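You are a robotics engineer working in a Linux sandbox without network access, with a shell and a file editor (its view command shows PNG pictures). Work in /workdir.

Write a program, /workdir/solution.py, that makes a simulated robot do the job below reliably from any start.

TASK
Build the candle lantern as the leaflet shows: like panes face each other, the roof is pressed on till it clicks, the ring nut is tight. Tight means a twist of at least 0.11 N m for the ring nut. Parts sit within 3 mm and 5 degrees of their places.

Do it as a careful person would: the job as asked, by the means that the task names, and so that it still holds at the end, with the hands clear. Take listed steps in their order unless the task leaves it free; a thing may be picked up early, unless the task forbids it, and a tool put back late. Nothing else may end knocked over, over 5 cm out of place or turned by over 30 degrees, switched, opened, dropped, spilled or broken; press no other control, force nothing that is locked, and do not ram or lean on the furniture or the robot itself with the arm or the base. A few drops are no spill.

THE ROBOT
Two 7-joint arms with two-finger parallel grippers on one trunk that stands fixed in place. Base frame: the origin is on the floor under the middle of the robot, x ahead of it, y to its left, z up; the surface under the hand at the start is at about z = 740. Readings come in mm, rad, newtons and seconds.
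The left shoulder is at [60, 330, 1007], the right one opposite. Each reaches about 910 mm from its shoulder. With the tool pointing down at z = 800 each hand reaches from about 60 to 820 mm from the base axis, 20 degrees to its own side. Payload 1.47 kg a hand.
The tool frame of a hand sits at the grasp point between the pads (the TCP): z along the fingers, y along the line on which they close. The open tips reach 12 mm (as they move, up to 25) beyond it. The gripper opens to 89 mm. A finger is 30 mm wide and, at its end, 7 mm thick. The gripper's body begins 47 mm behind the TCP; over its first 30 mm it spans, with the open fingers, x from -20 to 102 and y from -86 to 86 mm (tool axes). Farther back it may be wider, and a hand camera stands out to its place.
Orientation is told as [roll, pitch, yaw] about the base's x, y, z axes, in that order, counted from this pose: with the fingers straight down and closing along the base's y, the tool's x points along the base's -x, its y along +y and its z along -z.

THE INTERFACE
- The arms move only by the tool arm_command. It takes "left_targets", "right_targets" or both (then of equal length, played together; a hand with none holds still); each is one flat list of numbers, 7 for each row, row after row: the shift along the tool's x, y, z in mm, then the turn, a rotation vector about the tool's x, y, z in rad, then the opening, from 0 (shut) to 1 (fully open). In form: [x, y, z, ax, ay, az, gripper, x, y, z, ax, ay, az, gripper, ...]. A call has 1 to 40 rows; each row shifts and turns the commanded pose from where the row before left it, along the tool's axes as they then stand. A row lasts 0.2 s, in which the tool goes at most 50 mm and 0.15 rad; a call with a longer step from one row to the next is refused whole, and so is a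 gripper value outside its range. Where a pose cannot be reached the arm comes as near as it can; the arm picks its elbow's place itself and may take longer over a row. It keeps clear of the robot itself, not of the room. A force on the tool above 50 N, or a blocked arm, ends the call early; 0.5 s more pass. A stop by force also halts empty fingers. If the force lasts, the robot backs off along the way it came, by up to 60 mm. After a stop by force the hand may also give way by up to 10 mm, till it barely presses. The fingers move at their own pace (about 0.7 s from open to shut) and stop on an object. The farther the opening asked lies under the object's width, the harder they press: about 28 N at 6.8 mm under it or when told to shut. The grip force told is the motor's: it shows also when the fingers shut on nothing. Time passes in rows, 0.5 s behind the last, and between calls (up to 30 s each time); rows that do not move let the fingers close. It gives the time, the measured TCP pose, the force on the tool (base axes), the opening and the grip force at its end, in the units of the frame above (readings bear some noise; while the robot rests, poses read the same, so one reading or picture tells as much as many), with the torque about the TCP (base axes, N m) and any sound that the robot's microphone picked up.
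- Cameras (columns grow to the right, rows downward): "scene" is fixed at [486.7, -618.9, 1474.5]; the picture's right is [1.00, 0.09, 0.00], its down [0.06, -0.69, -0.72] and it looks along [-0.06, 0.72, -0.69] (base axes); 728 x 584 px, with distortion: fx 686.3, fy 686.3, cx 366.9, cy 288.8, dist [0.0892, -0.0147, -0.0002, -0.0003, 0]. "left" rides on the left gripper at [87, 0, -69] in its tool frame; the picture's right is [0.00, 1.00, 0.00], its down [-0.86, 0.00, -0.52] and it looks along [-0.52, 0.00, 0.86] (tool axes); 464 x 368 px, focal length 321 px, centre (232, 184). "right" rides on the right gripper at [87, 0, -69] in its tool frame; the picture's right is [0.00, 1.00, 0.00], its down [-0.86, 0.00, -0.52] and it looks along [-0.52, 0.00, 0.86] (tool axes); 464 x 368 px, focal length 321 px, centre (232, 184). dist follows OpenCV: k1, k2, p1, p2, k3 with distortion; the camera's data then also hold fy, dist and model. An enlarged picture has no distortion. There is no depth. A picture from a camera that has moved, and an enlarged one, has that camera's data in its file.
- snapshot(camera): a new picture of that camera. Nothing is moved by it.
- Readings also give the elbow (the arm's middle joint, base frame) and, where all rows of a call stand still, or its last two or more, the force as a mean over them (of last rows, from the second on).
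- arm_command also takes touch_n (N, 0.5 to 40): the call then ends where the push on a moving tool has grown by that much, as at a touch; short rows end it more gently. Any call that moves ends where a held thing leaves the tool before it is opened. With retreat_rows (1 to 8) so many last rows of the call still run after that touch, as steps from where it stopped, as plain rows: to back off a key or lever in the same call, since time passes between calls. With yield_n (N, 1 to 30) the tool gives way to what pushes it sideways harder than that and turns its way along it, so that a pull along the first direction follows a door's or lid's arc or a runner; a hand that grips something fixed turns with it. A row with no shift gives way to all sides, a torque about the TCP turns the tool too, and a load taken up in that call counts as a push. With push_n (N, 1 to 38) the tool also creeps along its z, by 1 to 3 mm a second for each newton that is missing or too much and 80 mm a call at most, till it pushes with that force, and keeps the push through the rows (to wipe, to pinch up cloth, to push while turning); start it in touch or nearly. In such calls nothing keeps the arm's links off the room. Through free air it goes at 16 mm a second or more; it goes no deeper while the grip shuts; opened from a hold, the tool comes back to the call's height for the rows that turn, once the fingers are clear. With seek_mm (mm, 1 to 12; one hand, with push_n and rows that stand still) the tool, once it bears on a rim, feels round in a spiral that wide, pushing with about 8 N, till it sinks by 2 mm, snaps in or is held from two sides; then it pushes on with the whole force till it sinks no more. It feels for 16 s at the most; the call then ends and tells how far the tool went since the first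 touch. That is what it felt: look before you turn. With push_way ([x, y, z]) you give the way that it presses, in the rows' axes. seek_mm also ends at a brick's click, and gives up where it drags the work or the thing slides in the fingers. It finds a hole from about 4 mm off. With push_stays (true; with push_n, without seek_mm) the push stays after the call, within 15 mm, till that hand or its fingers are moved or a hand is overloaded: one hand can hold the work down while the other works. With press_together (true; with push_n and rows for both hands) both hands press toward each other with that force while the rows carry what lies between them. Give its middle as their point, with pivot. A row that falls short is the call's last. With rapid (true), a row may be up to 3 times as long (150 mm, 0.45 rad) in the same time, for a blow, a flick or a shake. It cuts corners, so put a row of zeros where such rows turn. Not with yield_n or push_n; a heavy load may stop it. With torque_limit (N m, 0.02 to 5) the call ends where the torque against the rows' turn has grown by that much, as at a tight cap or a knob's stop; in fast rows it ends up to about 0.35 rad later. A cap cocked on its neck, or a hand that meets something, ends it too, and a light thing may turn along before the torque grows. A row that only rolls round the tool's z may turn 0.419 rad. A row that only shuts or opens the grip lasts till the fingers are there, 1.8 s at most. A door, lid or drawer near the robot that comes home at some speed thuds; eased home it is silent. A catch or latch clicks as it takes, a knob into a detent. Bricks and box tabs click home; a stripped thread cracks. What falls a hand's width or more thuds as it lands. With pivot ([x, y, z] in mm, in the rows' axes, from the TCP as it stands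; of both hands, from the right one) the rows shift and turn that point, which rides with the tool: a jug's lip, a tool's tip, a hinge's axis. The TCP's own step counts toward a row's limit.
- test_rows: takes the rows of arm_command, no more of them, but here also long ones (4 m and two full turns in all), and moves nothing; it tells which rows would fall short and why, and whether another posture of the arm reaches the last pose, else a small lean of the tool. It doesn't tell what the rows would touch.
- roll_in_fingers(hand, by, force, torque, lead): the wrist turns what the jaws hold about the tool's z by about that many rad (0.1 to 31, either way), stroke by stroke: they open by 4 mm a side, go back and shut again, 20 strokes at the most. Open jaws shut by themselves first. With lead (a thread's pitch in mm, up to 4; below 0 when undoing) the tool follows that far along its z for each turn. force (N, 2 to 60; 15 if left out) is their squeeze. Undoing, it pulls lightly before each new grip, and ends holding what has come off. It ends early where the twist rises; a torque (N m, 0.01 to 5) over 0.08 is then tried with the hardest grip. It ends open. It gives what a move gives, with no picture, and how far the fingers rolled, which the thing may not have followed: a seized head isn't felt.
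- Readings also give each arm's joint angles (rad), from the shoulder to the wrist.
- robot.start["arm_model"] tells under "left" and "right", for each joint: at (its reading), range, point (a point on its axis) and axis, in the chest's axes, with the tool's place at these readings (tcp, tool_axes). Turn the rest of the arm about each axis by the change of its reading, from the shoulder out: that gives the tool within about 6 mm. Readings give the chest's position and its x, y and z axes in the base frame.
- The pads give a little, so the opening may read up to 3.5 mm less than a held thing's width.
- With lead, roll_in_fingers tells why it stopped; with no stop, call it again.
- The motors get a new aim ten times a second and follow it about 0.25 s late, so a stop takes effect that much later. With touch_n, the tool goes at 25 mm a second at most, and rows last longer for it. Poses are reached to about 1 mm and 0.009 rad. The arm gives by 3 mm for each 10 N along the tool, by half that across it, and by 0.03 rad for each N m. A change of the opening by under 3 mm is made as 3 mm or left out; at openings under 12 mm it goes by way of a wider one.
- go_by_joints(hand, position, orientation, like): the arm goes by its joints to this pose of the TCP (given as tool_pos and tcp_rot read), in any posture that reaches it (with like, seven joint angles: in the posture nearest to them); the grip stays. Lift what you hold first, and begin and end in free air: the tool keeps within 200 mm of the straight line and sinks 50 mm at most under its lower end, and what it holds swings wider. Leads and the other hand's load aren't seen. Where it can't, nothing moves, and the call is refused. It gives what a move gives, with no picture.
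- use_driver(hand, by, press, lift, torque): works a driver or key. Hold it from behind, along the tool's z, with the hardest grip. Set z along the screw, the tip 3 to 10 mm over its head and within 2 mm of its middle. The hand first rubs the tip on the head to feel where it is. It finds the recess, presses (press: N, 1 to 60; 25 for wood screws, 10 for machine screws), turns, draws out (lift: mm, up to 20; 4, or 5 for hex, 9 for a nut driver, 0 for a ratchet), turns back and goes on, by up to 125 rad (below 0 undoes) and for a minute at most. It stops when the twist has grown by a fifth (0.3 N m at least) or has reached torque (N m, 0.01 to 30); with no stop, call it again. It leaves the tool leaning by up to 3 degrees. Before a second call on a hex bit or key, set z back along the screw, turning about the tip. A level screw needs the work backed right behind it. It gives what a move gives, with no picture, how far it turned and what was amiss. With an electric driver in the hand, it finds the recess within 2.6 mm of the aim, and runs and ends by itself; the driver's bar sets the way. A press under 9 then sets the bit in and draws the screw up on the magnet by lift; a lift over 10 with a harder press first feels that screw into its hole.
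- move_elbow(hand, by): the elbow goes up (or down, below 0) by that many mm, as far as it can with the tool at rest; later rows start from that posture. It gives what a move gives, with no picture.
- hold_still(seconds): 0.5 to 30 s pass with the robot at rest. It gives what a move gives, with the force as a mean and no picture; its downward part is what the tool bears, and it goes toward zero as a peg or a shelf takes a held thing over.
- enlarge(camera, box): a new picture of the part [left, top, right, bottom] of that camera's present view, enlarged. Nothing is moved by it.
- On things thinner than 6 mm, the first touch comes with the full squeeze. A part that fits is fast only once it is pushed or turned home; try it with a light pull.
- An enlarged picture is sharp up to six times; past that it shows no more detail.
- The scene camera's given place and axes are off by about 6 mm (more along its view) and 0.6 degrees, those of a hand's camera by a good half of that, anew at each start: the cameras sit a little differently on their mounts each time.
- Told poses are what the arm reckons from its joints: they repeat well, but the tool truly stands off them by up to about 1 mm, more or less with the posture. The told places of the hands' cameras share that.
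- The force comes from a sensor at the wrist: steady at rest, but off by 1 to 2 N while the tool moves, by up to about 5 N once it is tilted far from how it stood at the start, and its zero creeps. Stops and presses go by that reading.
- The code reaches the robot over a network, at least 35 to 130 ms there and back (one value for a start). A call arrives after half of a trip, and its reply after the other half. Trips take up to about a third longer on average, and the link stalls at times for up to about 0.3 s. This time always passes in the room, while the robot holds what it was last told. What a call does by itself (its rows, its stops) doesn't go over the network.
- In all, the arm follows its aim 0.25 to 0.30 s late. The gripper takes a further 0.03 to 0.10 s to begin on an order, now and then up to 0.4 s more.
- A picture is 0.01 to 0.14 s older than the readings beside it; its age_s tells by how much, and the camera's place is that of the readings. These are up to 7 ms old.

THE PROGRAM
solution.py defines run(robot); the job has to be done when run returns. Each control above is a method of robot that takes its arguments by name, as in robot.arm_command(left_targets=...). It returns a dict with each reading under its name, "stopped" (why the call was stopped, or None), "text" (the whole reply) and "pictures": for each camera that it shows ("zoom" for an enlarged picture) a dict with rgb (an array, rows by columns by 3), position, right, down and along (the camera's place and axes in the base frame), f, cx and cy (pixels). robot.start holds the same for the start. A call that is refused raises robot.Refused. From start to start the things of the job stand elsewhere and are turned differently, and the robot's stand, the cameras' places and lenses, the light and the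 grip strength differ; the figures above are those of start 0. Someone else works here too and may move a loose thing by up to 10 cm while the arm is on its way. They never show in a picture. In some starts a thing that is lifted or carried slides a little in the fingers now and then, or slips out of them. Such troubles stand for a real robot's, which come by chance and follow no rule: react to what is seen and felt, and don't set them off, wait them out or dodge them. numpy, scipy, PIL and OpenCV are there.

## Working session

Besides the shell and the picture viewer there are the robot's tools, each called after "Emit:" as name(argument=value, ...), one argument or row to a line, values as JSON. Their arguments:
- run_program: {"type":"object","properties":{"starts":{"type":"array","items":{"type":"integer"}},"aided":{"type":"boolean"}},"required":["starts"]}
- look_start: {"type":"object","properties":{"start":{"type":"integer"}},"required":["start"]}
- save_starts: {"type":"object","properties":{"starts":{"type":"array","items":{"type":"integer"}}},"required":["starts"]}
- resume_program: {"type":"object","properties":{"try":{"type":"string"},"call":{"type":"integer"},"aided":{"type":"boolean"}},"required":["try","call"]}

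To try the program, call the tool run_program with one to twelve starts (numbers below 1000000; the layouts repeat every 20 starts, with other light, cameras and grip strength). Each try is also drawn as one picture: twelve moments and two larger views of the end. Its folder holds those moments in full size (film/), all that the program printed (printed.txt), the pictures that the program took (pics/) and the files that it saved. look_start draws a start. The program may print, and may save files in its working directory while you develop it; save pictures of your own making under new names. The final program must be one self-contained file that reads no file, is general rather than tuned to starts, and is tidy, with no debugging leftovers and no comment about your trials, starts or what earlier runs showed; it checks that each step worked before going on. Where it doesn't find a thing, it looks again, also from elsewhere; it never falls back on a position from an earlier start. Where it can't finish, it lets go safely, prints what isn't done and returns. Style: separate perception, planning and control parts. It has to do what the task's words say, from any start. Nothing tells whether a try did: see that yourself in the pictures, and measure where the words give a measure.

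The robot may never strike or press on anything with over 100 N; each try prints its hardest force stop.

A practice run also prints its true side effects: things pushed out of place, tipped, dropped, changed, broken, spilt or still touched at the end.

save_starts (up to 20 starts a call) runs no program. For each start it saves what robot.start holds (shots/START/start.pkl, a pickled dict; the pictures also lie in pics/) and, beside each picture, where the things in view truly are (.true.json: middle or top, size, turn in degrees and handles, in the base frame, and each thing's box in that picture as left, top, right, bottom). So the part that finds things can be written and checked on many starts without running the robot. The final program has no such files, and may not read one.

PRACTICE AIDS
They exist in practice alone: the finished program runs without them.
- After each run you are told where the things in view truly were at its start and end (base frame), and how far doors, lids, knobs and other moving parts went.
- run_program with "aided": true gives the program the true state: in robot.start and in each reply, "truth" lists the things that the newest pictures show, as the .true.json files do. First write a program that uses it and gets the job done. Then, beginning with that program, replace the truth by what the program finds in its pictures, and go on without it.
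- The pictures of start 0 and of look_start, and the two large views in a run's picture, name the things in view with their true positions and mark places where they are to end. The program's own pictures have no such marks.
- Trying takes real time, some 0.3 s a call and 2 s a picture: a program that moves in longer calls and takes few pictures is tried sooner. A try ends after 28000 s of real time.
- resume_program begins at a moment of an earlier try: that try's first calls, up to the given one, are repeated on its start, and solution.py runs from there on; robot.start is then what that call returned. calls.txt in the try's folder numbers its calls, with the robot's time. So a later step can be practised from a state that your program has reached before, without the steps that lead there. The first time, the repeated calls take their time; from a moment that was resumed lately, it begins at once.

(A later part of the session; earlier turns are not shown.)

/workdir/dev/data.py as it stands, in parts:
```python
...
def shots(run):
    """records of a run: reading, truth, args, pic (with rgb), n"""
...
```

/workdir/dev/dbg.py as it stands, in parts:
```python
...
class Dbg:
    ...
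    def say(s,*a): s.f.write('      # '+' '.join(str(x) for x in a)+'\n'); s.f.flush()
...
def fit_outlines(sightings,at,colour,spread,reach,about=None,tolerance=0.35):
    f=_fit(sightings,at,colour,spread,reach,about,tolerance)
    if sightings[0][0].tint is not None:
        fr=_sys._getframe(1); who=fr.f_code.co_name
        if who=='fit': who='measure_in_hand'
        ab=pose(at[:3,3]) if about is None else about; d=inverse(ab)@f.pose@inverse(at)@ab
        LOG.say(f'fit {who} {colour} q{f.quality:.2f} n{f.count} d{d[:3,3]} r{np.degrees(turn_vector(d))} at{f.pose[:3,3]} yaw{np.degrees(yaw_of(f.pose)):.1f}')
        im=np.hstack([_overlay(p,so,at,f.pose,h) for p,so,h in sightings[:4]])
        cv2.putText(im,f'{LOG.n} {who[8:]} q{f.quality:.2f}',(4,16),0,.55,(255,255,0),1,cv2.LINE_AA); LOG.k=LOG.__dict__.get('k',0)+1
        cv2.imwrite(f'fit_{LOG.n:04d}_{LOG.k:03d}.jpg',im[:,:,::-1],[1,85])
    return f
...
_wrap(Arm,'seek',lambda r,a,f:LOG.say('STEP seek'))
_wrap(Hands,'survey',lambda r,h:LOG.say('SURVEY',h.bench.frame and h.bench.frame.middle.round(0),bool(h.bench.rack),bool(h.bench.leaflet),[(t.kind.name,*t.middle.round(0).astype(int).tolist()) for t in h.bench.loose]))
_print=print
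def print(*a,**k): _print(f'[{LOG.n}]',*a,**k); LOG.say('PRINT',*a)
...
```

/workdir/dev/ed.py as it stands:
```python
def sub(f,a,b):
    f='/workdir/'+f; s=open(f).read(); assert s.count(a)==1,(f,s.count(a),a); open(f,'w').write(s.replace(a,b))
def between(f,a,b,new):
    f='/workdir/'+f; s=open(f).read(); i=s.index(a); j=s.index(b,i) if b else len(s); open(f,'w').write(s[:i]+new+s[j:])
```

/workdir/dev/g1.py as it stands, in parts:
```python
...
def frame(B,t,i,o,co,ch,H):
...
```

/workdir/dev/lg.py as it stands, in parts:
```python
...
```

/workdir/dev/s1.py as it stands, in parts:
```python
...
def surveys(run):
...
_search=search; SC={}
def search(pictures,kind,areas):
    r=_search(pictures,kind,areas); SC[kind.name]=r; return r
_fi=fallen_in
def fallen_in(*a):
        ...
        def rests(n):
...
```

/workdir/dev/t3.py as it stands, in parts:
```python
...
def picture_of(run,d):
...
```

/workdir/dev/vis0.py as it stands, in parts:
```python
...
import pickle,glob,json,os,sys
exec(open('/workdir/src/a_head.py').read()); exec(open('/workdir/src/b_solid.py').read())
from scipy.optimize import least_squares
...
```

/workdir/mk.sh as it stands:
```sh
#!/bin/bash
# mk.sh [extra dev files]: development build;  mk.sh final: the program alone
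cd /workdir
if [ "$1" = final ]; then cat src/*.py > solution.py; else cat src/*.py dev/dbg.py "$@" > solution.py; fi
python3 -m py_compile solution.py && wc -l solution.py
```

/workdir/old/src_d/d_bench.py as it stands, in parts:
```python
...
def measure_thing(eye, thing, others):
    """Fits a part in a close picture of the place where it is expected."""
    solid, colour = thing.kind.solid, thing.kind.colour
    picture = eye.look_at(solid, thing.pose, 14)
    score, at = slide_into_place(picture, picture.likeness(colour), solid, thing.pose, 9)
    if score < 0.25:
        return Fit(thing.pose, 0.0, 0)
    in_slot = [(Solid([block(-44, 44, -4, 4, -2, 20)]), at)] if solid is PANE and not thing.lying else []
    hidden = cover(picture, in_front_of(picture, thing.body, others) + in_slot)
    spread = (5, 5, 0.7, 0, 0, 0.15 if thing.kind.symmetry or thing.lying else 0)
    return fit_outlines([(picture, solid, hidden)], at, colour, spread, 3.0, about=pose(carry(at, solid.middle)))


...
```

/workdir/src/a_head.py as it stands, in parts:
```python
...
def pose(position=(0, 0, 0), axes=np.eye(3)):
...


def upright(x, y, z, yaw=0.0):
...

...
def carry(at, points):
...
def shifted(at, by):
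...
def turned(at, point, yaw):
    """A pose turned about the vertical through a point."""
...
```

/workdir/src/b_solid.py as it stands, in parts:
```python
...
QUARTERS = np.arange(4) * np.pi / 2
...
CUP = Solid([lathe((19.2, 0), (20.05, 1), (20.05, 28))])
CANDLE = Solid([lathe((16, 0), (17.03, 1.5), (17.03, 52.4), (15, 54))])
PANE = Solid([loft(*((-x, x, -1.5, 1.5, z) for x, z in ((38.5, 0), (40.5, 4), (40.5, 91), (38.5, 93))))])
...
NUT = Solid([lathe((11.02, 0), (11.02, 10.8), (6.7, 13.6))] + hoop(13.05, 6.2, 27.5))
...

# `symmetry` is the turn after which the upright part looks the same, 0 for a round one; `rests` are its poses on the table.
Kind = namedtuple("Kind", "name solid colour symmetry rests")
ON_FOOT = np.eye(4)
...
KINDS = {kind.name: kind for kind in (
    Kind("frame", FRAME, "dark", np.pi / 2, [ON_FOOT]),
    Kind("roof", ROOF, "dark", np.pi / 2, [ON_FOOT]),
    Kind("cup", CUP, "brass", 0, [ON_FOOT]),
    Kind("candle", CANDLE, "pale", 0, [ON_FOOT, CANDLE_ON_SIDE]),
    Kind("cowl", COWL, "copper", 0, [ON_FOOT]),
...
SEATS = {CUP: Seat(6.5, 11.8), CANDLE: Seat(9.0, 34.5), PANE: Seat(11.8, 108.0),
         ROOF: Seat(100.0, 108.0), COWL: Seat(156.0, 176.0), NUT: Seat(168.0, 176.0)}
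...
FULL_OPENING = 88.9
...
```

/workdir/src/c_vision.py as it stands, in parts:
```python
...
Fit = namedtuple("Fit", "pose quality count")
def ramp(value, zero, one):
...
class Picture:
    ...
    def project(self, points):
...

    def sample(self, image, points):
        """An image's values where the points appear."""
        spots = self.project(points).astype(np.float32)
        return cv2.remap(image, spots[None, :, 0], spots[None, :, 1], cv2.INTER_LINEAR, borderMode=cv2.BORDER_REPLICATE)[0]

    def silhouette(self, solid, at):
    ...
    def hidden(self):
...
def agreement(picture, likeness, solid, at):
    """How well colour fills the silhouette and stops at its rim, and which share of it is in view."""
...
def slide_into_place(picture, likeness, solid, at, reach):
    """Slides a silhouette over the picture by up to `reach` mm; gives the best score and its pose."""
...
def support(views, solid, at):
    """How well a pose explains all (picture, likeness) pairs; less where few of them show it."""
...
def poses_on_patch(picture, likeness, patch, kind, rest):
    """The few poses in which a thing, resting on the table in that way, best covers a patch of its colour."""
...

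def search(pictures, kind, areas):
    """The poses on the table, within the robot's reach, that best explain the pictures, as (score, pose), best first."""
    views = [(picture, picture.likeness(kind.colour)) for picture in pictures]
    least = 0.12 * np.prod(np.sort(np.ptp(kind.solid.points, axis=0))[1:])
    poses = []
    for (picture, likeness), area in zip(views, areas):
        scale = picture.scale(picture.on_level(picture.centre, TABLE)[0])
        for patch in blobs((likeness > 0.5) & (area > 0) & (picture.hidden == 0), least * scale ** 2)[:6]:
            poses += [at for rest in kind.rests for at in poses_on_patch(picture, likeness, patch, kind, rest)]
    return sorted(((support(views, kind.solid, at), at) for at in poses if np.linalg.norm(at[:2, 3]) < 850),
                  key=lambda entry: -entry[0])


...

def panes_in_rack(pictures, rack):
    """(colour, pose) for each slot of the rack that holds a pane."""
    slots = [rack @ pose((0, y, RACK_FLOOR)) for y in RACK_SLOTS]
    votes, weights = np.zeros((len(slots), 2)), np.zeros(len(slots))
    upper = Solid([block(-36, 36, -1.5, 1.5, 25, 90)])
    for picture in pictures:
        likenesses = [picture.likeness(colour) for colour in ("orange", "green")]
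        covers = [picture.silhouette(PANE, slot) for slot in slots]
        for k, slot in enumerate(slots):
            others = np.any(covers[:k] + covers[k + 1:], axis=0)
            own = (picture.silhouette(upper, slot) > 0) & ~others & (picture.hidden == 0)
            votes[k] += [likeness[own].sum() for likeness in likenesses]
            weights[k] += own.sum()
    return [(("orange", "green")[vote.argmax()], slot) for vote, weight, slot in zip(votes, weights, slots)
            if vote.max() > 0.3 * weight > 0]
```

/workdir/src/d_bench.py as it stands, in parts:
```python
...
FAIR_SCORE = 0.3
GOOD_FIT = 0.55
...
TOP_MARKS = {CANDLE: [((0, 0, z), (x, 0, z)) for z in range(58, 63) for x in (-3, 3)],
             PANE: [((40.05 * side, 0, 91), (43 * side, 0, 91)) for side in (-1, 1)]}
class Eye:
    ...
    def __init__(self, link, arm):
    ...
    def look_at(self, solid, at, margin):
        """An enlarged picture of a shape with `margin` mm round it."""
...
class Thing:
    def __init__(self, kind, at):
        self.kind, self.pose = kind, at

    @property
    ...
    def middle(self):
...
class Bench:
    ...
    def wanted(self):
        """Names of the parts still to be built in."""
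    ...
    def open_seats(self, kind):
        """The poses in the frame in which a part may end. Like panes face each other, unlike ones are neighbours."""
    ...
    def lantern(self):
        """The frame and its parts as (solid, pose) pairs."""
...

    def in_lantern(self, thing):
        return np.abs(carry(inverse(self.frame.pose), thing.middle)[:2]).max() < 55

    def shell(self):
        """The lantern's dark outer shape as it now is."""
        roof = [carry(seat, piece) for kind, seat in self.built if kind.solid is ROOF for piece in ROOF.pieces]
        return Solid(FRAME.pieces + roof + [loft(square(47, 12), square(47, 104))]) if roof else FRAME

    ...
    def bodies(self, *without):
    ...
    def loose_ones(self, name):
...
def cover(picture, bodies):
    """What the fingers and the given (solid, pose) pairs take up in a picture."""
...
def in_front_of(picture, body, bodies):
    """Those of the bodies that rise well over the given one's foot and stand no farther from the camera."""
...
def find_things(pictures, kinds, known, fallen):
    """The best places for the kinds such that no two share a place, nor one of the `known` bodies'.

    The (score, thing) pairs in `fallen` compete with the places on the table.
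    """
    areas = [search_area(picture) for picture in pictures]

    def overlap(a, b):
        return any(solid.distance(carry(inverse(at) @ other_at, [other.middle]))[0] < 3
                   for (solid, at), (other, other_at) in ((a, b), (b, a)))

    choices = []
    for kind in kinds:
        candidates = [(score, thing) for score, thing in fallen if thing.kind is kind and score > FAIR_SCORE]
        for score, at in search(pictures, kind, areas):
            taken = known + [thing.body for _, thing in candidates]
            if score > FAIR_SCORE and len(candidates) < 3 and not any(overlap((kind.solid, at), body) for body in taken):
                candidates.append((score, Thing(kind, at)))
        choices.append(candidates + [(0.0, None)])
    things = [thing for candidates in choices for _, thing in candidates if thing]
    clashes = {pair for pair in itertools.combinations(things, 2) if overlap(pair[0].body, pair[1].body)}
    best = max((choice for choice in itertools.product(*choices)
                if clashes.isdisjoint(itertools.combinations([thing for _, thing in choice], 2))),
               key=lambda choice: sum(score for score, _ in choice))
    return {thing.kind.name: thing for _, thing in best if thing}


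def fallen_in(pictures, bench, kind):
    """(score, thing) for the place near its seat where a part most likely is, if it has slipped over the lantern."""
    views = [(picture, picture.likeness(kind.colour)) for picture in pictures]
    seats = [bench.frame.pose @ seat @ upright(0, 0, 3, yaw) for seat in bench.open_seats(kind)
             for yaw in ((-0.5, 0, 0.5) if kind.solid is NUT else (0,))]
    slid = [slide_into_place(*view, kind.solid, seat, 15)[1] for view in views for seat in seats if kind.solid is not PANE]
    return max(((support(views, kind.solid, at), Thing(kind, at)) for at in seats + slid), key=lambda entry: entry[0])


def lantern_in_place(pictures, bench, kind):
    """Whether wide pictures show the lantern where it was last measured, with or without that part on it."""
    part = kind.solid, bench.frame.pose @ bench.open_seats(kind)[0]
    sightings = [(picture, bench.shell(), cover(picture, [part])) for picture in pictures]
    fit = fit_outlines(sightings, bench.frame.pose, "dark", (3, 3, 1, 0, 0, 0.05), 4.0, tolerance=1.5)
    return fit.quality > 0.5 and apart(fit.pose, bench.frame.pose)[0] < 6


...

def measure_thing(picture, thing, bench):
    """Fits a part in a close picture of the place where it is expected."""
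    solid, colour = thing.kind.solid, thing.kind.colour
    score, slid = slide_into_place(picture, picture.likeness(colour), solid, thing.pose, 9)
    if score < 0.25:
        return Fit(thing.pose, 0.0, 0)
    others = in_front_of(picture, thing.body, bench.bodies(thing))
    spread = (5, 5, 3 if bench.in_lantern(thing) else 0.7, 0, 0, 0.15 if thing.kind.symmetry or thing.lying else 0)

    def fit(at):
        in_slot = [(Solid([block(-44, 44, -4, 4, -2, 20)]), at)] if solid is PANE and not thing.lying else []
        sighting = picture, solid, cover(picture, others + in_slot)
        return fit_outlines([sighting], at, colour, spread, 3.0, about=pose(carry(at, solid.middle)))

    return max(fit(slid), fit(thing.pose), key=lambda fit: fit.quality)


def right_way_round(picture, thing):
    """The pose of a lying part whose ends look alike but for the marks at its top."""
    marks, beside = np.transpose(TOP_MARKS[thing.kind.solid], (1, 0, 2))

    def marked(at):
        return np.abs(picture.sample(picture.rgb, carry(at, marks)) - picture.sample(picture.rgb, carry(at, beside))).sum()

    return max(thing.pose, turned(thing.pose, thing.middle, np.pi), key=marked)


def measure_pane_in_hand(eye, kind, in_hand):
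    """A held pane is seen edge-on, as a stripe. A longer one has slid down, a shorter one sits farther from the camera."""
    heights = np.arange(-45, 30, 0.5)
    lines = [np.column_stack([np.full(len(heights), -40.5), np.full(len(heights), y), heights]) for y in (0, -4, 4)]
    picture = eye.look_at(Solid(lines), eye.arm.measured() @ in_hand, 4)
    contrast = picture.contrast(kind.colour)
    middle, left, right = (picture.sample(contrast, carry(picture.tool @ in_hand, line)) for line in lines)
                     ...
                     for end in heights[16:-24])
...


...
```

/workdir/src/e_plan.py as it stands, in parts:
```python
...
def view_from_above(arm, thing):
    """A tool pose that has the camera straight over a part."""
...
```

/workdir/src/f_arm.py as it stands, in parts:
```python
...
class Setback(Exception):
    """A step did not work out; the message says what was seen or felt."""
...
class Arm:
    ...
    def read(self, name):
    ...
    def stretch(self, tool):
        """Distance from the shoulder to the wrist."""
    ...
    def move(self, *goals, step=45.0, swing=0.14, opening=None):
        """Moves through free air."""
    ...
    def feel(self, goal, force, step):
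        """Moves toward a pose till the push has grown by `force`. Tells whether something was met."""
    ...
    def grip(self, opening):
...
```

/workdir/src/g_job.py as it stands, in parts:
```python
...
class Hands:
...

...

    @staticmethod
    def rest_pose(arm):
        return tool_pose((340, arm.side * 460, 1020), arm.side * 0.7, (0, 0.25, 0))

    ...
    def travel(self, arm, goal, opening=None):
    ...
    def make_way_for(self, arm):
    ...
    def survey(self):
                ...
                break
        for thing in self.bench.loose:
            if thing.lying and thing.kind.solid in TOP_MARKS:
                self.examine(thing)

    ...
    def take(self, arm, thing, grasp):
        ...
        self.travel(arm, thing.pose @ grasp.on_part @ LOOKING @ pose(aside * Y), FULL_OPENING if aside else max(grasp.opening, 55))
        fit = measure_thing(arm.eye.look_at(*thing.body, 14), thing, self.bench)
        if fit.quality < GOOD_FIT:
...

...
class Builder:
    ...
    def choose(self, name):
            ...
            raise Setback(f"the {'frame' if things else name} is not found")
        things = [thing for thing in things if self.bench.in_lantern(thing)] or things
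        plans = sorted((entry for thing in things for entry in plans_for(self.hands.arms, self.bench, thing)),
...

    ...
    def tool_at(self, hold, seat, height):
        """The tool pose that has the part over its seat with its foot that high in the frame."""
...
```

```bash
cd /workdir && cat > /tmp/e.py <<'E'
exec(open('/workdir/dev/ed.py').read())
sub('src/c_vision.py','def search(pictures, kind, areas):','def search(pictures, kind, rests, areas):')
sub('src/c_vision.py','for rest in kind.rests for at in poses_on_patch','for rest in rests for at in poses_on_patch')
sub('src/b_solid.py',"`rests` are its poses on the table.","`rests` are its poses on the\n# table, the usual one first.")
sub('src/d_bench.py','''    def __init__(self, kind, at):
        self.kind, self.pose = kind, at
''','''    def __init__(self, kind, at, in_lantern=False):
        self.kind, self.pose, self.in_lantern = kind, at, in_lantern
''')
between('src/d_bench.py','    def in_lantern(self','    def shell(self)','')
sub('src/d_bench.py','''    The (score, thing) pairs in `fallen` compete with the places on the table.
''','''    `fallen` has a (score, thing) pair for a part that may have been dropped, into the lantern or onto any of its sides.
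''')
sub('src/d_bench.py','''        candidates = [(score, thing) for score, thing in fallen if thing.kind is kind and score > FAIR_SCORE]
        for score, at in search(pictures, kind, areas):
''','''        dropped = [(score, thing) for score, thing in fallen if thing.kind is kind]
        candidates = [(score, thing) for score, thing in dropped if score > FAIR_SCORE]
        for score, at in search(pictures, kind, kind.rests if dropped else kind.rests[:1], areas):
''')
sub('src/d_bench.py','Thing(kind, at)) for at in seats + slid), key','Thing(kind, at, True)) for at in seats + slid), key')
sub('src/d_bench.py','def measure_thing(picture, thing, bench):','def measure_thing(picture, thing, others):')
sub('src/d_bench.py','''    others = in_front_of(picture, thing.body, bench.bodies(thing))
    spread = (5, 5, 3 if bench.in_lantern(thing) else''','''    spread = (5, 5, 3 if thing.in_lantern else''')
sub('src/d_bench.py','cover(picture, others + in_slot)','cover(picture, in_front_of(picture, thing.body, others) + in_slot)')
between('src/d_bench.py','def right_way_round','def measure_pane_in_hand','''def measure_dropped(eye, thing, others):
    """Fits a part that may rest on any side, seen from above. The ends of a candle or pane differ only by their marks."""
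    kind, picture = thing.kind, eye.look_at(*thing.body, 35)
    likeness, patch = picture.likeness(kind.colour), picture.silhouette(*thing.body)
    starts = [Thing(kind, at) for rest in kind.rests for at in poses_on_patch(picture, likeness, patch, kind, rest)]
    fit = max((measure_thing(picture, start, others) for start in starts), key=lambda fit: fit.quality)
    thing = Thing(kind, fit.pose)
    if not thing.lying or kind.solid not in TOP_MARKS:
        return fit
    picture = eye.look_at(*thing.body, 13)
    fit = measure_thing(picture, thing, others)
    marks, beside = np.transpose(TOP_MARKS[kind.solid], (1, 0, 2))

    def marked(at):
        return np.abs(picture.sample(picture.rgb, carry(at, marks)) - picture.sample(picture.rgb, carry(at, beside))).sum()

    return fit._replace(pose=max(fit.pose, turned(fit.pose, carry(fit.pose, kind.solid.middle), np.pi), key=marked))


''')
between('src/g_job.py','''        for thing in self.bench.loose:
            if thing.lying and''','    @staticmethod\n    def close_on','''        for thing in self.bench.loose_ones(self.bench.wanted()[0]):
            if (thing.lying or len(thing.kind.rests) > 1) and not thing.in_lantern:
                self.examine(thing)

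    def examine(self, thing):
        """Looks closely at how a part rests, as it may have been dropped."""
        arm = min(self.arms, key=lambda arm: arm.stretch(thing.pose))
        self.make_way_for(arm)
        self.travel(arm, view_from_above(arm, thing), FULL_OPENING)
        fit = measure_dropped(arm.eye, thing, self.bench.bodies(thing))
        if fit.quality > GOOD_FIT:
            thing.pose = fit.pose

''')
sub('src/g_job.py','measure_thing(arm.eye.look_at(*thing.body, 14), thing, self.bench)','measure_thing(arm.eye.look_at(*thing.body, 14), thing, self.bench.bodies(thing))')
sub('src/g_job.py','if self.bench.in_lantern(thing)]','if thing.in_lantern]')
sub('dev/s1.py','''def search(pictures,kind,areas):
    r=_search(pictures,kind,areas)''','''def search(pictures,kind,*a):
    r=_search(pictures,kind,*a)''')
sub('dev/dbg.py',"if who=='fit': who='measure_in_hand'","if who=='fit': who='measure_in_hand' if 'down' in fr.f_locals else 'measure_thing'")
sub('dev/dbg.py',"[(t.kind.name,*t.middle.round(0).astype(int).tolist()) for t in h.bench.loose]","[(t.kind.name+'!'*t.in_lantern+'_'*int(t.lying),*t.middle.round(0).astype(int).tolist()) for t in h.bench.loose]")
E
python3 /tmp/e.py; cat > dev/e30.py <<'E'
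# every part is let go once over its seat
_dropped=set(); _lower=Builder.lower
def _dropping(b,hold,seat):
    key=len(b.bench.built)
    if key in _dropped or key in (3,4): return _lower(b,hold,seat)
    _dropped.add(key); arm=hold.arm; home,mouth=SEATS[hold.kind.solid]
    if hold.kind.solid is PANE: arm.feel(b.tool_at(hold,seat,mouth-15),4.0,1.0)
    elif hold.kind.solid in(CUP,CANDLE): arm.move(shifted(b.tool_at(hold,seat,mouth+40),(.7,-.5,0)))
    elif hold.kind.solid is NUT: arm.move(b.tool_at(hold,seat,mouth+3))
    arm.grip(arm.width+12); LOG.say('DROPPED',hold.kind.name)
    raise Setback('test drop')
Builder.lower=_dropping
E
./mk.sh dev/e30.py
```

```text
1867 solution.py
```

Emit:
run_program(
  starts=[1,6],
  aided=true,
)

```text
start 1: the program ran to its end; ended at 370 s after 280 calls; force stops 0; side effects: none; picture: runs/030_start1/film.png
truly, at the start (base frame, mm): lantern frame middle [435.0, -139.0, 794.0], turned 112.0 degrees; votive cup middle [336.0, 177.0, 754.0], turned -31.0 degrees; votive candle middle [321.0, 78.0, 767.0], turned -43.0 degrees; orange glass pane middle [424.0, 188.0, 792.0], turned 0.0 degrees; green glass pane middle [424.0, 84.0, 792.0], turned 0.0 degrees; orange glass pane middle [424.0, 136.0, 792.0], turned 0.0 degrees; green glass pane middle [424.0, 32.0, 792.0], turned 0.0 degrees; copper cowl middle [292.0, -8.0, 746.0], turned 16.0 degrees; lantern roof middle [280.0, -227.0, 778.0], turned 4.0 degrees; ring nut middle [445.0, -314.0, 748.0], turned -160.0 degrees; leaflet middle [673.0, -64.0, 873.0], turned -96.0 degrees
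truly, at the end (base frame, mm): lantern frame middle [435.0, -139.0, 794.0], turned 112.0 degrees; votive cup middle [435.0, -139.0, 760.0], turned -15.0 degrees; votive candle middle [436.0, -139.0, 776.0], turned -100.0 degrees; orange glass pane middle [418.0, -97.0, 798.0], turned 22.0 degrees; green glass pane middle [424.0, 84.0, 792.0], turned 0.0 degrees; orange glass pane middle [424.0, 136.0, 792.0], turned 0.0 degrees; green glass pane middle [424.0, 32.0, 792.0], turned 0.0 degrees; copper cowl middle [292.0, -8.0, 746.0], turned 16.0 degrees; lantern roof middle [280.0, -227.0, 778.0], turned 4.0 degrees; ring nut middle [445.0, -314.0, 748.0], turned -160.0 degrees
[46] Looking again, as test drop.
[105] Looking again, as test drop.
[160] Looking again, as test drop.
[183] Looking again, as the orange pane is not seen where it was.
[206] Looking again, as the orange pane is not seen where it was.
[229] Looking again, as the orange pane is not seen where it was.
[252] Looking again, as the orange pane is not seen where it was.
[275] Stopped, as the orange pane is not seen where it was.
[280] Not done: orange pane, orange pane, green pane, green pane, roof, cowl, nut.

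start 6: the program ran to its end; ended at 554 s after 395 calls; force stops 0; side effects: none; picture: runs/030_start6/film.png
truly, at the start (base frame, mm): lantern frame middle [443.0, -34.0, 794.0], turned 170.0 degrees; votive cup middle [339.0, 108.0, 754.0], turned -108.0 degrees; votive candle middle [391.0, 295.0, 767.0], turned -77.0 degrees; orange glass pane middle [424.0, 238.0, 792.0], turned 0.0 degrees; green glass pane middle [424.0, 134.0, 792.0], turned 0.0 degrees; orange glass pane middle [424.0, 186.0, 792.0], turned 0.0 degrees; green glass pane middle [424.0, 82.0, 792.0], turned 0.0 degrees; copper cowl middle [368.0, -379.0, 746.0], turned -91.0 degrees; lantern roof middle [462.0, -247.0, 778.0], turned 12.0 degrees; ring nut middle [237.0, 160.0, 748.0], turned 178.0 degrees; leaflet middle [730.0, 1.0, 873.0], turned -102.0 degrees
truly, at the end (base frame, mm): lantern frame middle [443.0, -34.0, 794.0], turned 170.0 degrees; votive cup middle [443.0, -34.0, 760.0], turned -117.0 degrees; votive candle middle [443.0, -34.0, 776.0], turned 178.0 degrees; orange glass pane middle [398.0, -27.0, 798.0], turned 80.0 degrees; green glass pane middle [424.0, 134.0, 792.0], turned 0.0 degrees; orange glass pane middle [345.0, -16.0, 748.0], turned 80.0 degrees; green glass pane middle [424.0, 82.0, 792.0], turned 0.0 degrees; copper cowl middle [368.0, -379.0, 746.0], turned -91.0 degrees; lantern roof middle [462.0, -247.0, 778.0], turned 12.0 degrees; ring nut middle [237.0, 160.0, 748.0], turned 178.0 degrees
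[47] Looking again, as test drop.
[107] Looking again, as test drop.
[162] Looking again, as test drop.
[230] Looking again, as the orange pane is not found.
[262] Looking again, as the orange pane is not found.
[294] Looking again, as the orange pane is not found.
[326] Looking again, as the orange pane is not found.
[358] Looking again, as the orange pane is not found.
[390] Stopped, as the orange pane is not found.
[395] Not done: orange pane, green pane, green pane, roof, cowl, nut.
```

```bash
cd /workdir && python3 dev/lg.py 030_start1 40 184 x | grep -v "in_hand\|lantern dark\|HELD\|_in_place" | cut -c1-170; echo; python3 dev/lg.py 030_start6 160 232 x | grep -v "in_hand\|lantern dark\|HELD\|_in_place"| cut -c1-200; ls runs/030_start1/fit_018*
```

```text
# DROPPED cup
# PRINT Looking again as test drop.
# SURVEY [ 436. -139. 793.] True True [('cup!' 434 -138 762) ('candle' 320 76 767) ('roof' 279 -228 768) ('cowl' 291 -9 746) ('nut_' 444 -315 748) ('green pane' 423 33 79
# ===== cup cpu 4
# PLAN cup right>right wound 1.7/1.7 room 10/60
# fit thing brass q0.93 n172 d[ 0.69 -1.32 -2.3 ] r[-0. 0. -0.] at[ 435.18 -138.99 746.07] yaw21.8
# fit thing brass q0.92 n172 d[ 0.82 -0.52 -2.31] r[-0. 0. -0.] at[ 435.19 -138.99 746.07] yaw21.8
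83 106.4 {'touch_n': 5.0} Rx12 [435.3 -139.0 779.4] [0 0 -1.189] F[-0.6 -0.1 0.3] T[0.02 -0.06 0.01] w40.0/23.1 q[0.5 0 0 -1.5] STOP stopped in row 3 (right hand): touch
# STEP lower cup True excess 0.6 xy [0.1 0.2] load [-0.6 -0.1 0.6 0.01 -0.05 0. ]
# STEP settle cup True excess 0.6 xy load [-0.6 -0.1 0.6 0.01 -0.05 0. ]
# ===== candle cpu 5
# PLAN candle right>right wound 1.3/1.7 room 24/60
# fit thing pale q1.00 n166 d[ 0.59 -0.21 -0.61] r[-0. -0. 0.] at[321.45 78.15 739.39] yaw0.0
# fit thing pale q1.00 n166 d[ 1.17 1.93 -0.61] r[-0. -0. 0.] at[321.45 78.15 739.39] yaw0.0
# DROPPED candle
# PRINT Looking again as test drop.
# SURVEY [ 435. -140. 793.] True True [('candle!' 435 -140 778) ('roof' 279 -228 768) ('cowl' 291 -10 746) ('nut_' 444 -316 748) ('green pane' 423 32 792) ('green pane' 4
# ===== candle cpu 7
# PLAN candle right>right wound 1.7/1.7 room 9/60
# fit thing pale q1.00 n71 d[-0.36 0.9 -2.54] r[0. 0. 0.] at[ 434.75 -138.92 748.94] yaw21.7
# fit thing pale q1.00 n71 d[-0.27 0.67 -2.55] r[0. 0. 0.] at[ 434.75 -138.92 748.94] yaw21.7
142 185.3 {'touch_n': 5.0} Rx21 [435.9 -139.0 802.3] [0.003 0.008 -1.192] F[0 0.3 0.4] T[-0.04 -0.05 0.02] w33.5/27.4 q[0.5 -0.1 0 -1.5] STOP stopped in row 12 (right han
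# STEP lower candle True excess 0.6 xy [-0. 0.9] load [ 0.2 0.3 0.8 -0.05 -0.02 0.01]
# STEP settle candle True excess 0.6 xy load [ 0.2 0.3 0.8 -0.05 -0.02 0.01]
# ===== orange pane cpu 7
# PLAN orange pane left>left wound 0.4/1.3 room 8/60
# fit thing orange q0.98 n90 d[-0.21 0.09 -0.35] r[-0. 0. -0.09] at[423.48 188.48 745.65] yaw-0.1
# fit thing orange q0.98 n91 d[ 0.6 0.41 -0.34] r[-0. 0. -0.1] at[423.44 188.48 745.66] yaw-0.1
160 213.5 Lx2 [417.5 -96.9 910.8] [-0.003 0.003 0.384] F[-0.3 -0.4 0.6] T[0.05 -0.05 0.0] w14.9/0 q[0.8 0 0 -1.9] {'heard': 'thud'}
# DROPPED orange pane
# PRINT Looking again as test drop.
# SURVEY [ 435. -139. 793.] True True [('roof' 279 -228 768) ('cowl' 290 -9 746) ('nut_' 444 -315 748) ('green pane' 423 32 792) ('green pane' 423 84 792) ('orange pane' 
# ===== orange pane cpu 9
# PLAN orange pane right>right wound 0.2/1.7 room 14/60
# PRINT Looking again as the orange pane is not seen where it was.

162 196.1 Lx2 [396.9 -27.5 910.3] [0 -0.002 1.4] F[-0.2 0.1 -0.3] T[-0.01 -0.02 0.0] w14.8/0.1 q[0.8 0 0 -0.9] {'heard': 'thud'}
# DROPPED orange pane
# PRINT Looking again as test drop.
# SURVEY [443. -35. 793.] True True [('roof' 463 -245 768) ('cowl' 370 -377 746) ('nut_' 236 159 748) ('green pane' 424 83 792) ('green pane' 424 135 792) ('orange pane' 424 187 792)]
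# ===== orange pane cpu 15
# PLAN orange pane left>left wound 0.4/2.2 room 8/60
# fit thing orange q0.99 n92 d[-1.23 0.68 -0.2 ] r[-0. -0. -0.22] at[423.79 186.05 745.8 ] yaw-0.2
# fit thing orange q0.99 n94 d[-0.34 -0.93 -0.22] r[ 0. -0. -0.22] at[423.84 186.04 745.78] yaw-0.2
210 265.6 {'touch_n': 8.0} Lx21 [398.1 -27.1 923.3] [0 0 1.405] F[0 -0.4 0.1] T[0.1 0 0.0] w2.9/24.9 q[0.8 0 0 -0.9] STOP stopped in row 9 (left hand): touch
# STEP lower orange pane True excess 64.7 xy [-0.3 -0.5] load [ 0.2 -0.1 1.2 0.05 0.02 0. ]
# STEP settle orange pane False excess 64.7 xy load [ 0.2 -0.1 1.2 0.05 0.02 0. ]
216 277.0 {'touch_n': 8.0} Lx21 [397.3 -26.4 923.1] [-0.001 0 1.396] F[-0.1 -0.1 -0.1] T[0.12 -0.01 0.0] w2.9/24.7 q[0.8 0 0 -0.9] STOP stopped in row 17 (left hand): touch
# STEP lower orange pane True excess 33.5 xy [ 0.2 -0. ] load [-0.1 0.2 1.1 0.08 -0.02 0. ]
# STEP settle orange pane False excess 33.5 xy load [ 0.1 0.2 1.5 -0.11 -0.17 0.03]
229 298.9 {'touch_n': 5.0} Lx21 [397.5 -27.4 923.1] [0.005 -0.002 1.396] F[-0.3 0.3 0.1] T[-0.03 -0.04 0.0] w2.9/24.5 q[0.8 0 0 -0.9] STOP stopped in row 11 (left hand): touch
# STEP lower orange pane True excess 1.2 xy [-0.5 0.7] load [ 0. 0.4 1.1 -0.04 0. 0. ]
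# STEP settle orange pane True excess 1.2 xy load [ 0. 0.4 1.1 -0.04 0. 0. ]
# ===== orange pane cpu 16
# PRINT Looking again as the orange pane is not found.ls: cannot access 'runs/030_start1/fit_018*': No such file or directory
```

```bash
cd /workdir && cat > /tmp/v.py <<'E'
exec(open('/workdir/dev/s1.py').read().split("if __name__=='__main__'")[0])
ims=[]
for run,n0 in (('runs/030_start1',165),('runs/030_start6',165)):
    ds,B=next((ds,B) for ds,B in surveys(run) if ds[0]['n']>n0); P=[picture_of(run,d) for d in ds][:4]; k=KINDS['orange pane']
    sc,th=fallen_in(P,B,k); print(run,sc,th.pose[:3,3])
    for p in P:
        print(np.round(agreement(p,p.likeness('orange'),PANE,th.pose),2),end=' ')
        u,v=p.project([B.frame.middle])[0]; im=np.hstack([cv2.getRectSubPix(a.astype(np.float32),(150,150),(float(u),float(v))) for a in (255*(np.clip(p.rgb,0,255)/255)**.7,)])
        im=cv2.resize(im,None,fx=2,fy=2,interpolation=cv2.INTER_CUBIC); L=cv2.resize(cv2.getRectSubPix(p.likeness('orange').astype(np.float32),(150,150),(float(u),float(v))),None,fx=2,fy=2)
        ims.append(np.vstack([im,np.dstack([L*255]*3)[50:250]]))
S={d['n']:d for d in shots('runs/030_start1')}; n=max(n for n in S if n<=183); p=picture_of('runs/030_start1',S[n])
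last=np.vstack([255*(np.clip(p.rgb,0,255)/255)**.7,np.dstack([p.likeness('orange')*255]*3),np.zeros((1000-736,464,3))])
cv2.imwrite('view/a.png',np.hstack([np.vstack([np.hstack(ims[:4]),np.hstack(ims[4:])]),last])[:,:,::-1])
E
python3 /tmp/v.py
```

```text
runs/030_start1 0.3482226990163326 [418.23 -96.82 754.21]
[0. 0.] [0.38 1.  ] [0.6 1. ] [0.06 1.  ] runs/030_start6 0.031622191796164954 [397.45 -26.08 753.98]
[0. 0.] [0.04 1.  ] [0.  0.4] [0.03 1.  ] [ WARN:0@1.911] global loadsave.cpp:1063 imwrite_ Unsupported depth image for selected encoder is fallbacked to CV_8U.
```

View /workdir/view/a.png

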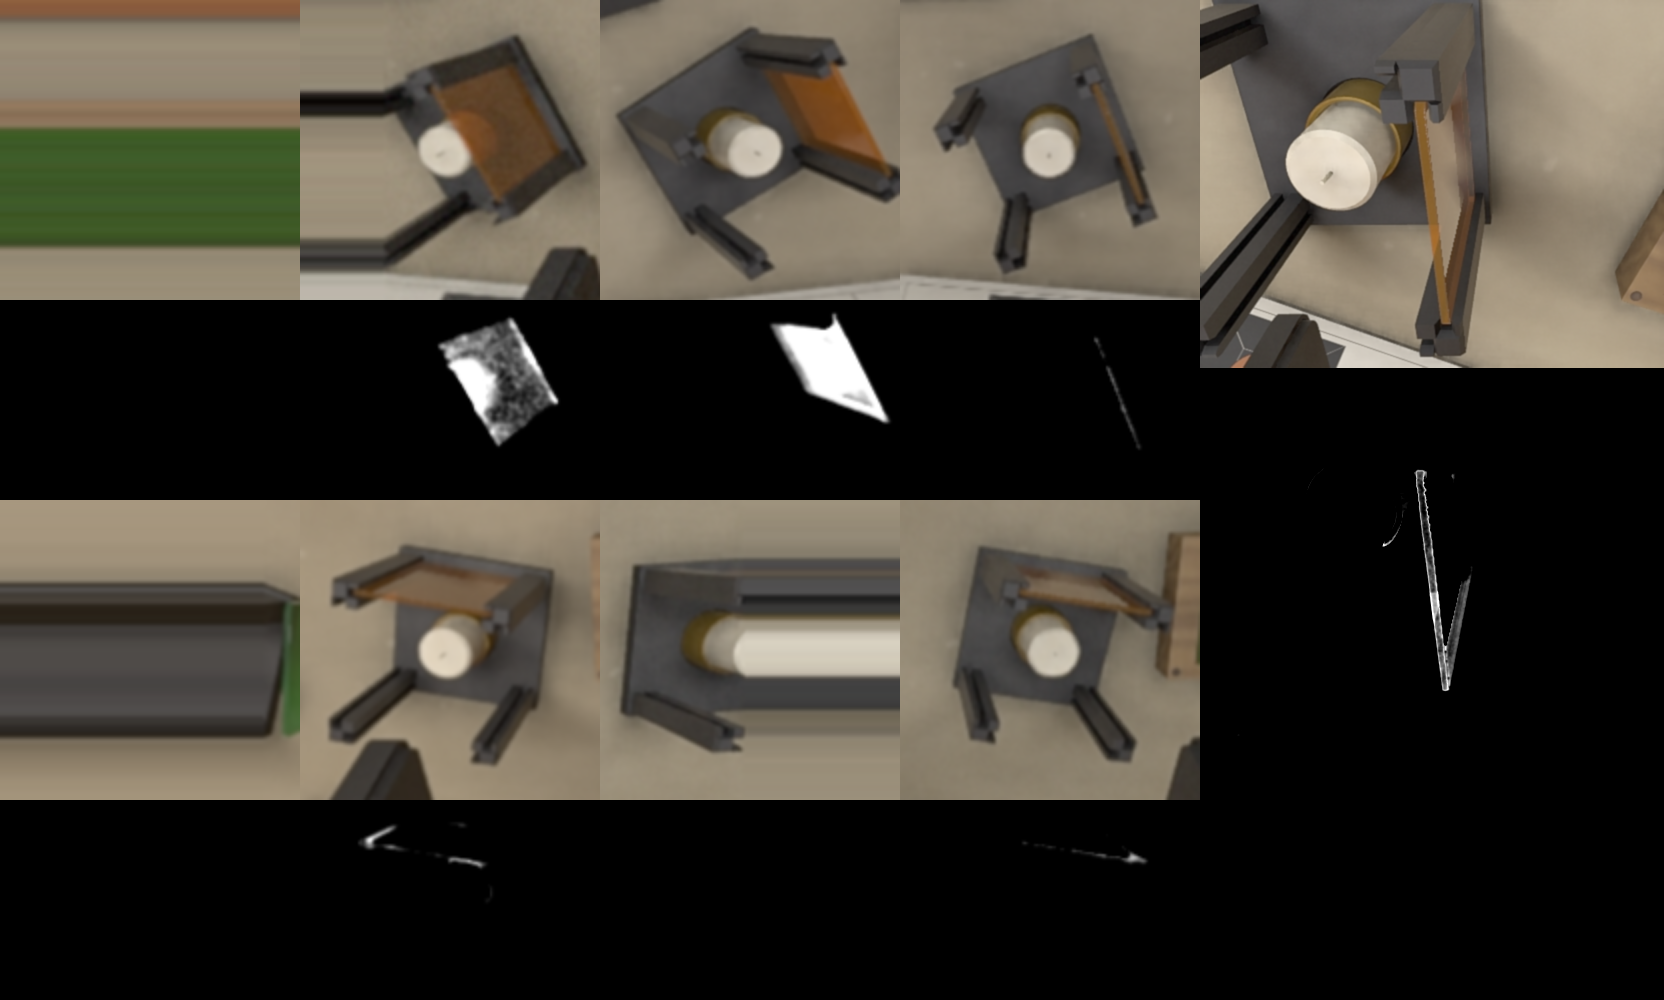

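```bash
cd /workdir && cat > /tmp/e.py <<'E'
exec(open('/workdir/dev/ed.py').read())
sub('src/c_vision.py','''    def sample(self, image, points):''','''    def shows(self, points):
        spots = self.project(points).round().astype(int)
        return np.all((spots >= 0) & (spots < self.shape[::-1])) and not self.hidden[spots[:, 1], spots[:, 0]].any()

    def sample(self, image, points):''')
sub('src/c_vision.py','''def panes_in_rack(''','''def top_edge_support(pictures, colour, at):
    """How clearly, from 0 to 1, a pane's top edge shows. In the frame its faces are dim or mirror the table."""
    lines = [carry(at, [(x, y, 93) for x in range(-30, 31, 3)]) for y in range(-8, 9)]
    scores = []
    for picture in pictures:
        if picture.shows(lines[8]):
            contrast = picture.contrast(colour)
            across = [np.median(picture.sample(contrast, line)) for line in lines]
            scores.append(ramp(max(across[5:12]) - max(min(across), 0), 0.1, 0.4))
    return np.median(scores or 0.0)


def panes_in_rack(''')
between('src/d_bench.py','def fallen_in','def lantern_in_place','''def fallen_in(pictures, bench, kind):
    """(score, thing) for the place near its seat where a part most likely is, if it has slipped over the lantern."""
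    seats = [bench.frame.pose @ seat for seat in bench.open_seats(kind)]
    if kind.solid is PANE:
        found = [(top_edge_support(pictures, kind.colour, at), at) for at in seats]
    else:
        views = [(picture, picture.likeness(kind.colour)) for picture in pictures]
        starts = [seats[0] @ upright(0, 0, 3, yaw) for yaw in np.arange(0, kind.symmetry or 0.1, np.pi / 8)]
        slid = [slide_into_place(*view, kind.solid, at, 15)[1] for view in views for at in starts]
        found = [(support(views, kind.solid, at), at) for at in starts + slid]
    score, at = max(found, key=lambda entry: entry[0])
    return score, Thing(kind, at, in_lantern=True)


''')
sub('src/d_bench.py','''    score, slid = slide_into_place(picture, picture.likeness(colour), solid, thing.pose, 9)
''','''    if solid is PANE and thing.in_lantern:
        return Fit(thing.pose, top_edge_support([picture], colour, thing.pose), 1)
    score, slid = slide_into_place(picture, picture.likeness(colour), solid, thing.pose, 9)
''')
E
python3 /tmp/e.py; cat > /tmp/v.py <<'E'
exec(open('/workdir/dev/s1.py').read().split("if __name__=='__main__'")[0])
for run in sorted(glob.glob('runs/0[23]*')):
  if not glob.glob(run+'/state*') or run<'runs/021': continue
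  for ds,B in surveys(run):
    if not B.frame or len(B.built)>6 or len(B.built)<2 and 'start1' not in run: continue
    P=[picture_of(run,d) for d in ds][:4]
    print(run[5:],ds[0]['n'],len(B.built),*[c+' '+' '.join(f'{top_edge_support(P,c,B.frame.pose@upright(0,0,11.8,y)@pose(46.05*Y)):.2f}' for y in QUARTERS) for c in('orange','green')])
E
python3 /tmp/v.py
```

```text
021_start13 134 5 orange 1.00 0.00 1.00 0.00 green 0.00 1.00 0.00 0.00
023_start12 58 0 orange 0.00 0.00 0.00 0.00 green 0.00 0.00 0.00 0.00
023_start12 102 0 orange 0.00 0.00 0.00 0.00 green 0.00 0.00 0.00 0.00
023_start12 167 1 orange 0.00 0.48 0.00 0.00 green 0.00 0.03 0.00 0.00
023_start12 313 6 orange 0.00 1.00 0.00 1.00 green 1.00 0.14 1.00 0.62
023_start13 44 0 orange 0.00 0.00 0.00 0.00 green 0.00 0.00 0.00 0.00
023_start13 156 4 orange 1.00 1.00 0.50 1.00 green 0.00 0.00 0.23 0.53
023_start16 43 0 orange 0.00 0.00 0.00 0.00 green 0.00 0.00 0.00 0.00
023_start16 105 0 orange 0.00 0.00 0.00 0.00 green 0.00 0.00 0.00 0.00
029_start28 106 3 orange 0.00 1.00 0.00 0.00 green 0.00 0.00 0.00 0.00
029_start28 192 6 orange 0.50 1.00 0.00 1.00 green 0.82 0.00 1.00 1.00
029_start29 168 6 orange 0.36 1.00 0.00 1.00 green 1.00 0.22 1.00 0.85
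029_start29 197 6 orange 0.39 1.00 0.00 1.00 green 1.00 0.21 1.00 0.83
029_start29 222 6 orange 0.35 1.00 0.00 1.00 green 1.00 0.23 1.00 0.77
029_start34 146 5 orange 1.00 0.53 1.00 0.00 green 0.00 1.00 0.17 0.00
029_start39 129 4 orange 1.00 0.00 1.00 0.00 green 0.00 0.00 0.01 0.00
029_start39 175 5 orange 1.00 0.00 1.00 0.00 green 0.00 1.00 0.01 0.00
030_start1 55 0 orange 0.00 0.00 0.00 0.00 green 0.00 0.00 0.00 0.00
030_start1 113 1 orange 0.00 0.00 0.00 0.00 green 0.00 0.00 0.00 0.00
030_start1 168 2 orange 1.00 0.40 0.00 0.00 green 0.00 0.00 0.00 0.00
030_start1 191 2 orange 1.00 0.50 0.00 0.00 green 0.00 0.00 0.00 0.00
030_start1 214 2 orange 1.00 0.46 0.00 0.00 green 0.00 0.00 0.00 0.00
030_start1 237 2 orange 1.00 0.50 0.00 0.00 green 0.00 0.00 0.00 0.00
030_start1 260 2 orange 1.00 0.41 0.00 0.00 green 0.00 0.00 0.00 0.00
030_start6 170 2 orange 1.00 0.00 0.00 0.00 green 0.00 0.00 0.00 0.00
030_start6 238 3 orange 1.00 0.00 0.00 0.00 green 0.00 0.00 0.00 0.00
030_start6 270 3 orange 1.00 0.00 0.00 0.00 green 0.00 0.00 0.00 0.00
030_start6 302 3 orange 1.00 0.00 0.00 0.00 green 0.00 0.00 0.00 0.00
030_start6 334 3 orange 1.00 0.00 0.00 0.00 green 0.00 0.00 0.00 0.00
030_start6 366 3 orange 1.00 0.00 0.00 0.00 green 0.00 0.00 0.00 0.00
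```

```bash
cd /workdir && cat > /tmp/v.py <<'E'
exec(open('/workdir/dev/s1.py').read().split("if __name__=='__main__'")[0])
def raw(P,colour,at,mode):
    lines=[carry(at,[(x,y,93) for x in range(-30,31,3)]) for y in range(-8,9)]; out=[]
    for p in P:
        if p.shows(lines[8]):
            r,y,_=p.colours
            c=p.contrast(colour) if mode==0 else (2*np.minimum(r,y) if colour=='orange' else -3*r).astype(np.float32)
            a=[np.median(p.sample(c,l)) for l in lines]; out.append(max(a[5:12])-max(min(a),0))
    return out
R={}
for run in sorted(glob.glob('runs/0[23]*')):
  if not glob.glob(run+'/state*') or run<'runs/021': continue
  for ds,B in surveys(run):
    if not B.frame or len(B.built)>6 or not B.built or (run[5:8]=='030' and ds[0]['n']>200): continue
    P=[picture_of(run,d) for d in ds][:4]; T=[t for d in ds for t in d['truth']]
    for y in QUARTERS:
        at=B.frame.pose@upright(0,0,11.8,y)@pose(46.05*Y)
        t=[t['name'].split()[0] for t in T if 'pane' in t['name'] and np.linalg.norm(t['centre']-carry(at,PANE.middle))<6]
        for c in('orange','green'):
            if not t or t[0]==c:
                for m in(0,1):
                    v=raw(P,c,at,m); R.setdefault((c,m,bool(t)),[]).append((min(v),np.median(v),len(v)))
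for k in sorted(R):
    a=np.array(R[k]); s=slice(0,7) if k[2] else slice(-7,None); print(k,len(a),'min',np.sort(a[:,0])[s],'med',np.sort(a[:,1])[s],'views',a[:,2].min())
E
python3 /tmp/v.py
```

```text
('green', 0, False) 31 min [0.01 0.01 0.01 0.01 0.01 0.01 0.04] med [0.01 0.01 0.01 0.01 0.04 0.06 0.07] views 1.0
('green', 0, True) 13 min [0.29 0.46 0.47 0.52 0.53 0.53 0.53] med [0.38 0.52 0.56 0.56 0.57 0.58 0.63] views 1.0
('green', 1, False) 31 min [0.02 0.04 0.04 0.04 0.1  0.14 0.18] med [0.08 0.09 0.11 0.12 0.16 0.18 0.18] views 1.0
('green', 1, True) 13 min [0.87 0.88 0.9  0.9  1.   1.04 1.06] med [0.91 1.   1.05 1.05 1.09 1.11 1.12] views 1.0
('orange', 0, False) 31 min [0.   0.   0.   0.   0.01 0.01 0.83] med [0.01 0.01 0.03 0.06 0.18 0.32 0.83] views 1.0
('orange', 0, True) 24 min [0.34 0.46 0.46 0.47 0.47 0.51 0.53] med [0.46 0.48 0.55 0.56 0.56 0.6  0.61] views 1.0
('orange', 1, False) 31 min [-0.01 -0.01 -0.01 -0.01  0.    0.01  0.67] med [-0.   -0.    0.    0.01  0.12  0.21  0.67] views 1.0
('orange', 1, True) 24 min [0.31 0.41 0.41 0.43 0.43 0.44 0.44] med [0.44 0.45 0.45 0.46 0.46 0.54 0.57] views 1.0
```

```bash
cd /workdir && cat > /tmp/e.py <<'E'
exec(open('/workdir/dev/ed.py').read())
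sub('src/c_vision.py','    return np.median(scores or 0.0)','    return min(scores, default=0.0)')
sub('src/c_vision.py',"a pane's top edge shows. In the frame its faces are dim or mirror the table.","a pane's top edge shows in all pictures. In the frame its faces show little colour.")
E
python3 /tmp/e.py; ./mk.sh dev/e30.py
```

```text
1890 solution.py
```

Emit:
run_program(
  starts=[1,6],
  aided=true,
)

```text
start 1: the program ran to its end; ended at 906 s after 543 calls; force stops 0; side effects: none; picture: runs/031_start1/film.png
truly, at the start (base frame, mm): lantern frame middle [435.0, -139.0, 794.0], turned 112.0 degrees; votive cup middle [336.0, 177.0, 754.0], turned -31.0 degrees; votive candle middle [321.0, 78.0, 767.0], turned -43.0 degrees; orange glass pane middle [424.0, 188.0, 792.0], turned 0.0 degrees; green glass pane middle [424.0, 84.0, 792.0], turned 0.0 degrees; orange glass pane middle [424.0, 136.0, 792.0], turned 0.0 degrees; green glass pane middle [424.0, 32.0, 792.0], turned 0.0 degrees; copper cowl middle [292.0, -8.0, 746.0], turned 16.0 degrees; lantern roof middle [280.0, -227.0, 778.0], turned 4.0 degrees; ring nut middle [445.0, -314.0, 748.0], turned -160.0 degrees; leaflet middle [673.0, -64.0, 873.0], turned -96.0 degrees
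truly, at the end (base frame, mm): lantern frame middle [433.0, -141.0, 794.0], turned 106.0 degrees; orange glass pane middle [389.0, -153.0, 798.0], turned -74.0 degrees; green glass pane middle [420.0, -96.0, 798.0], turned 16.0 degrees; green glass pane middle [445.0, -185.0, 798.0], turned -164.0 degrees; copper cowl middle [433.0, -140.0, 902.0], turned -72.0 degrees; lantern roof middle [433.0, -141.0, 878.0], turned 16.0 degrees; ring nut middle [433.0, -141.0, 930.0], turned -54.0 degrees
[46] Looking again, as test drop.
[104] Looking again, as test drop.
[159] Looking again, as test drop.
[250] Looking again, as test drop.
[300] Looking again, as test drop.
[360] Looking again, as test drop.
[425] Looking again, as test drop.
[537] The ring nut is tightened to 0.24 N m.
[543] The lantern is built.

start 6: the program ran to its end; ended at 906 s after 575 calls; force stops 0; side effects: none; picture: runs/031_start6/film.png
truly, at the start (base frame, mm): lantern frame middle [443.0, -34.0, 794.0], turned 170.0 degrees; votive cup middle [339.0, 108.0, 754.0], turned -108.0 degrees; votive candle middle [391.0, 295.0, 767.0], turned -77.0 degrees; orange glass pane middle [424.0, 238.0, 792.0], turned 0.0 degrees; green glass pane middle [424.0, 134.0, 792.0], turned 0.0 degrees; orange glass pane middle [424.0, 186.0, 792.0], turned 0.0 degrees; green glass pane middle [424.0, 82.0, 792.0], turned 0.0 degrees; copper cowl middle [368.0, -379.0, 746.0], turned -91.0 degrees; lantern roof middle [462.0, -247.0, 778.0], turned 12.0 degrees; ring nut middle [237.0, 160.0, 748.0], turned 178.0 degrees; leaflet middle [730.0, 1.0, 873.0], turned -102.0 degrees
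truly, at the end (base frame, mm): lantern frame middle [441.0, -34.0, 794.0], turned 134.0 degrees; orange glass pane middle [409.0, -66.0, 798.0], turned 134.0 degrees; green glass pane middle [409.0, -1.0, 798.0], turned 44.0 degrees; orange glass pane middle [475.0, -2.0, 798.0], turned -46.0 degrees; copper cowl middle [443.0, -34.0, 902.0], turned -43.0 degrees; lantern roof middle [441.0, -34.0, 878.0], turned 44.0 degrees; ring nut middle [441.0, -34.0, 930.0], turned 107.0 degrees
[46] Looking again, as test drop.
[117] Looking again, as test drop.
[172] Looking again, as test drop.
[264] Looking again, as test drop.
[309] Looking again, as the part slipped out of the fingers.
[342] Looking again, as test drop.
[403] Looking again, as test drop.
[466] Looking again, as test drop.
[569] The ring nut is tightened to 0.25 N m.
[575] The lantern is built.
```

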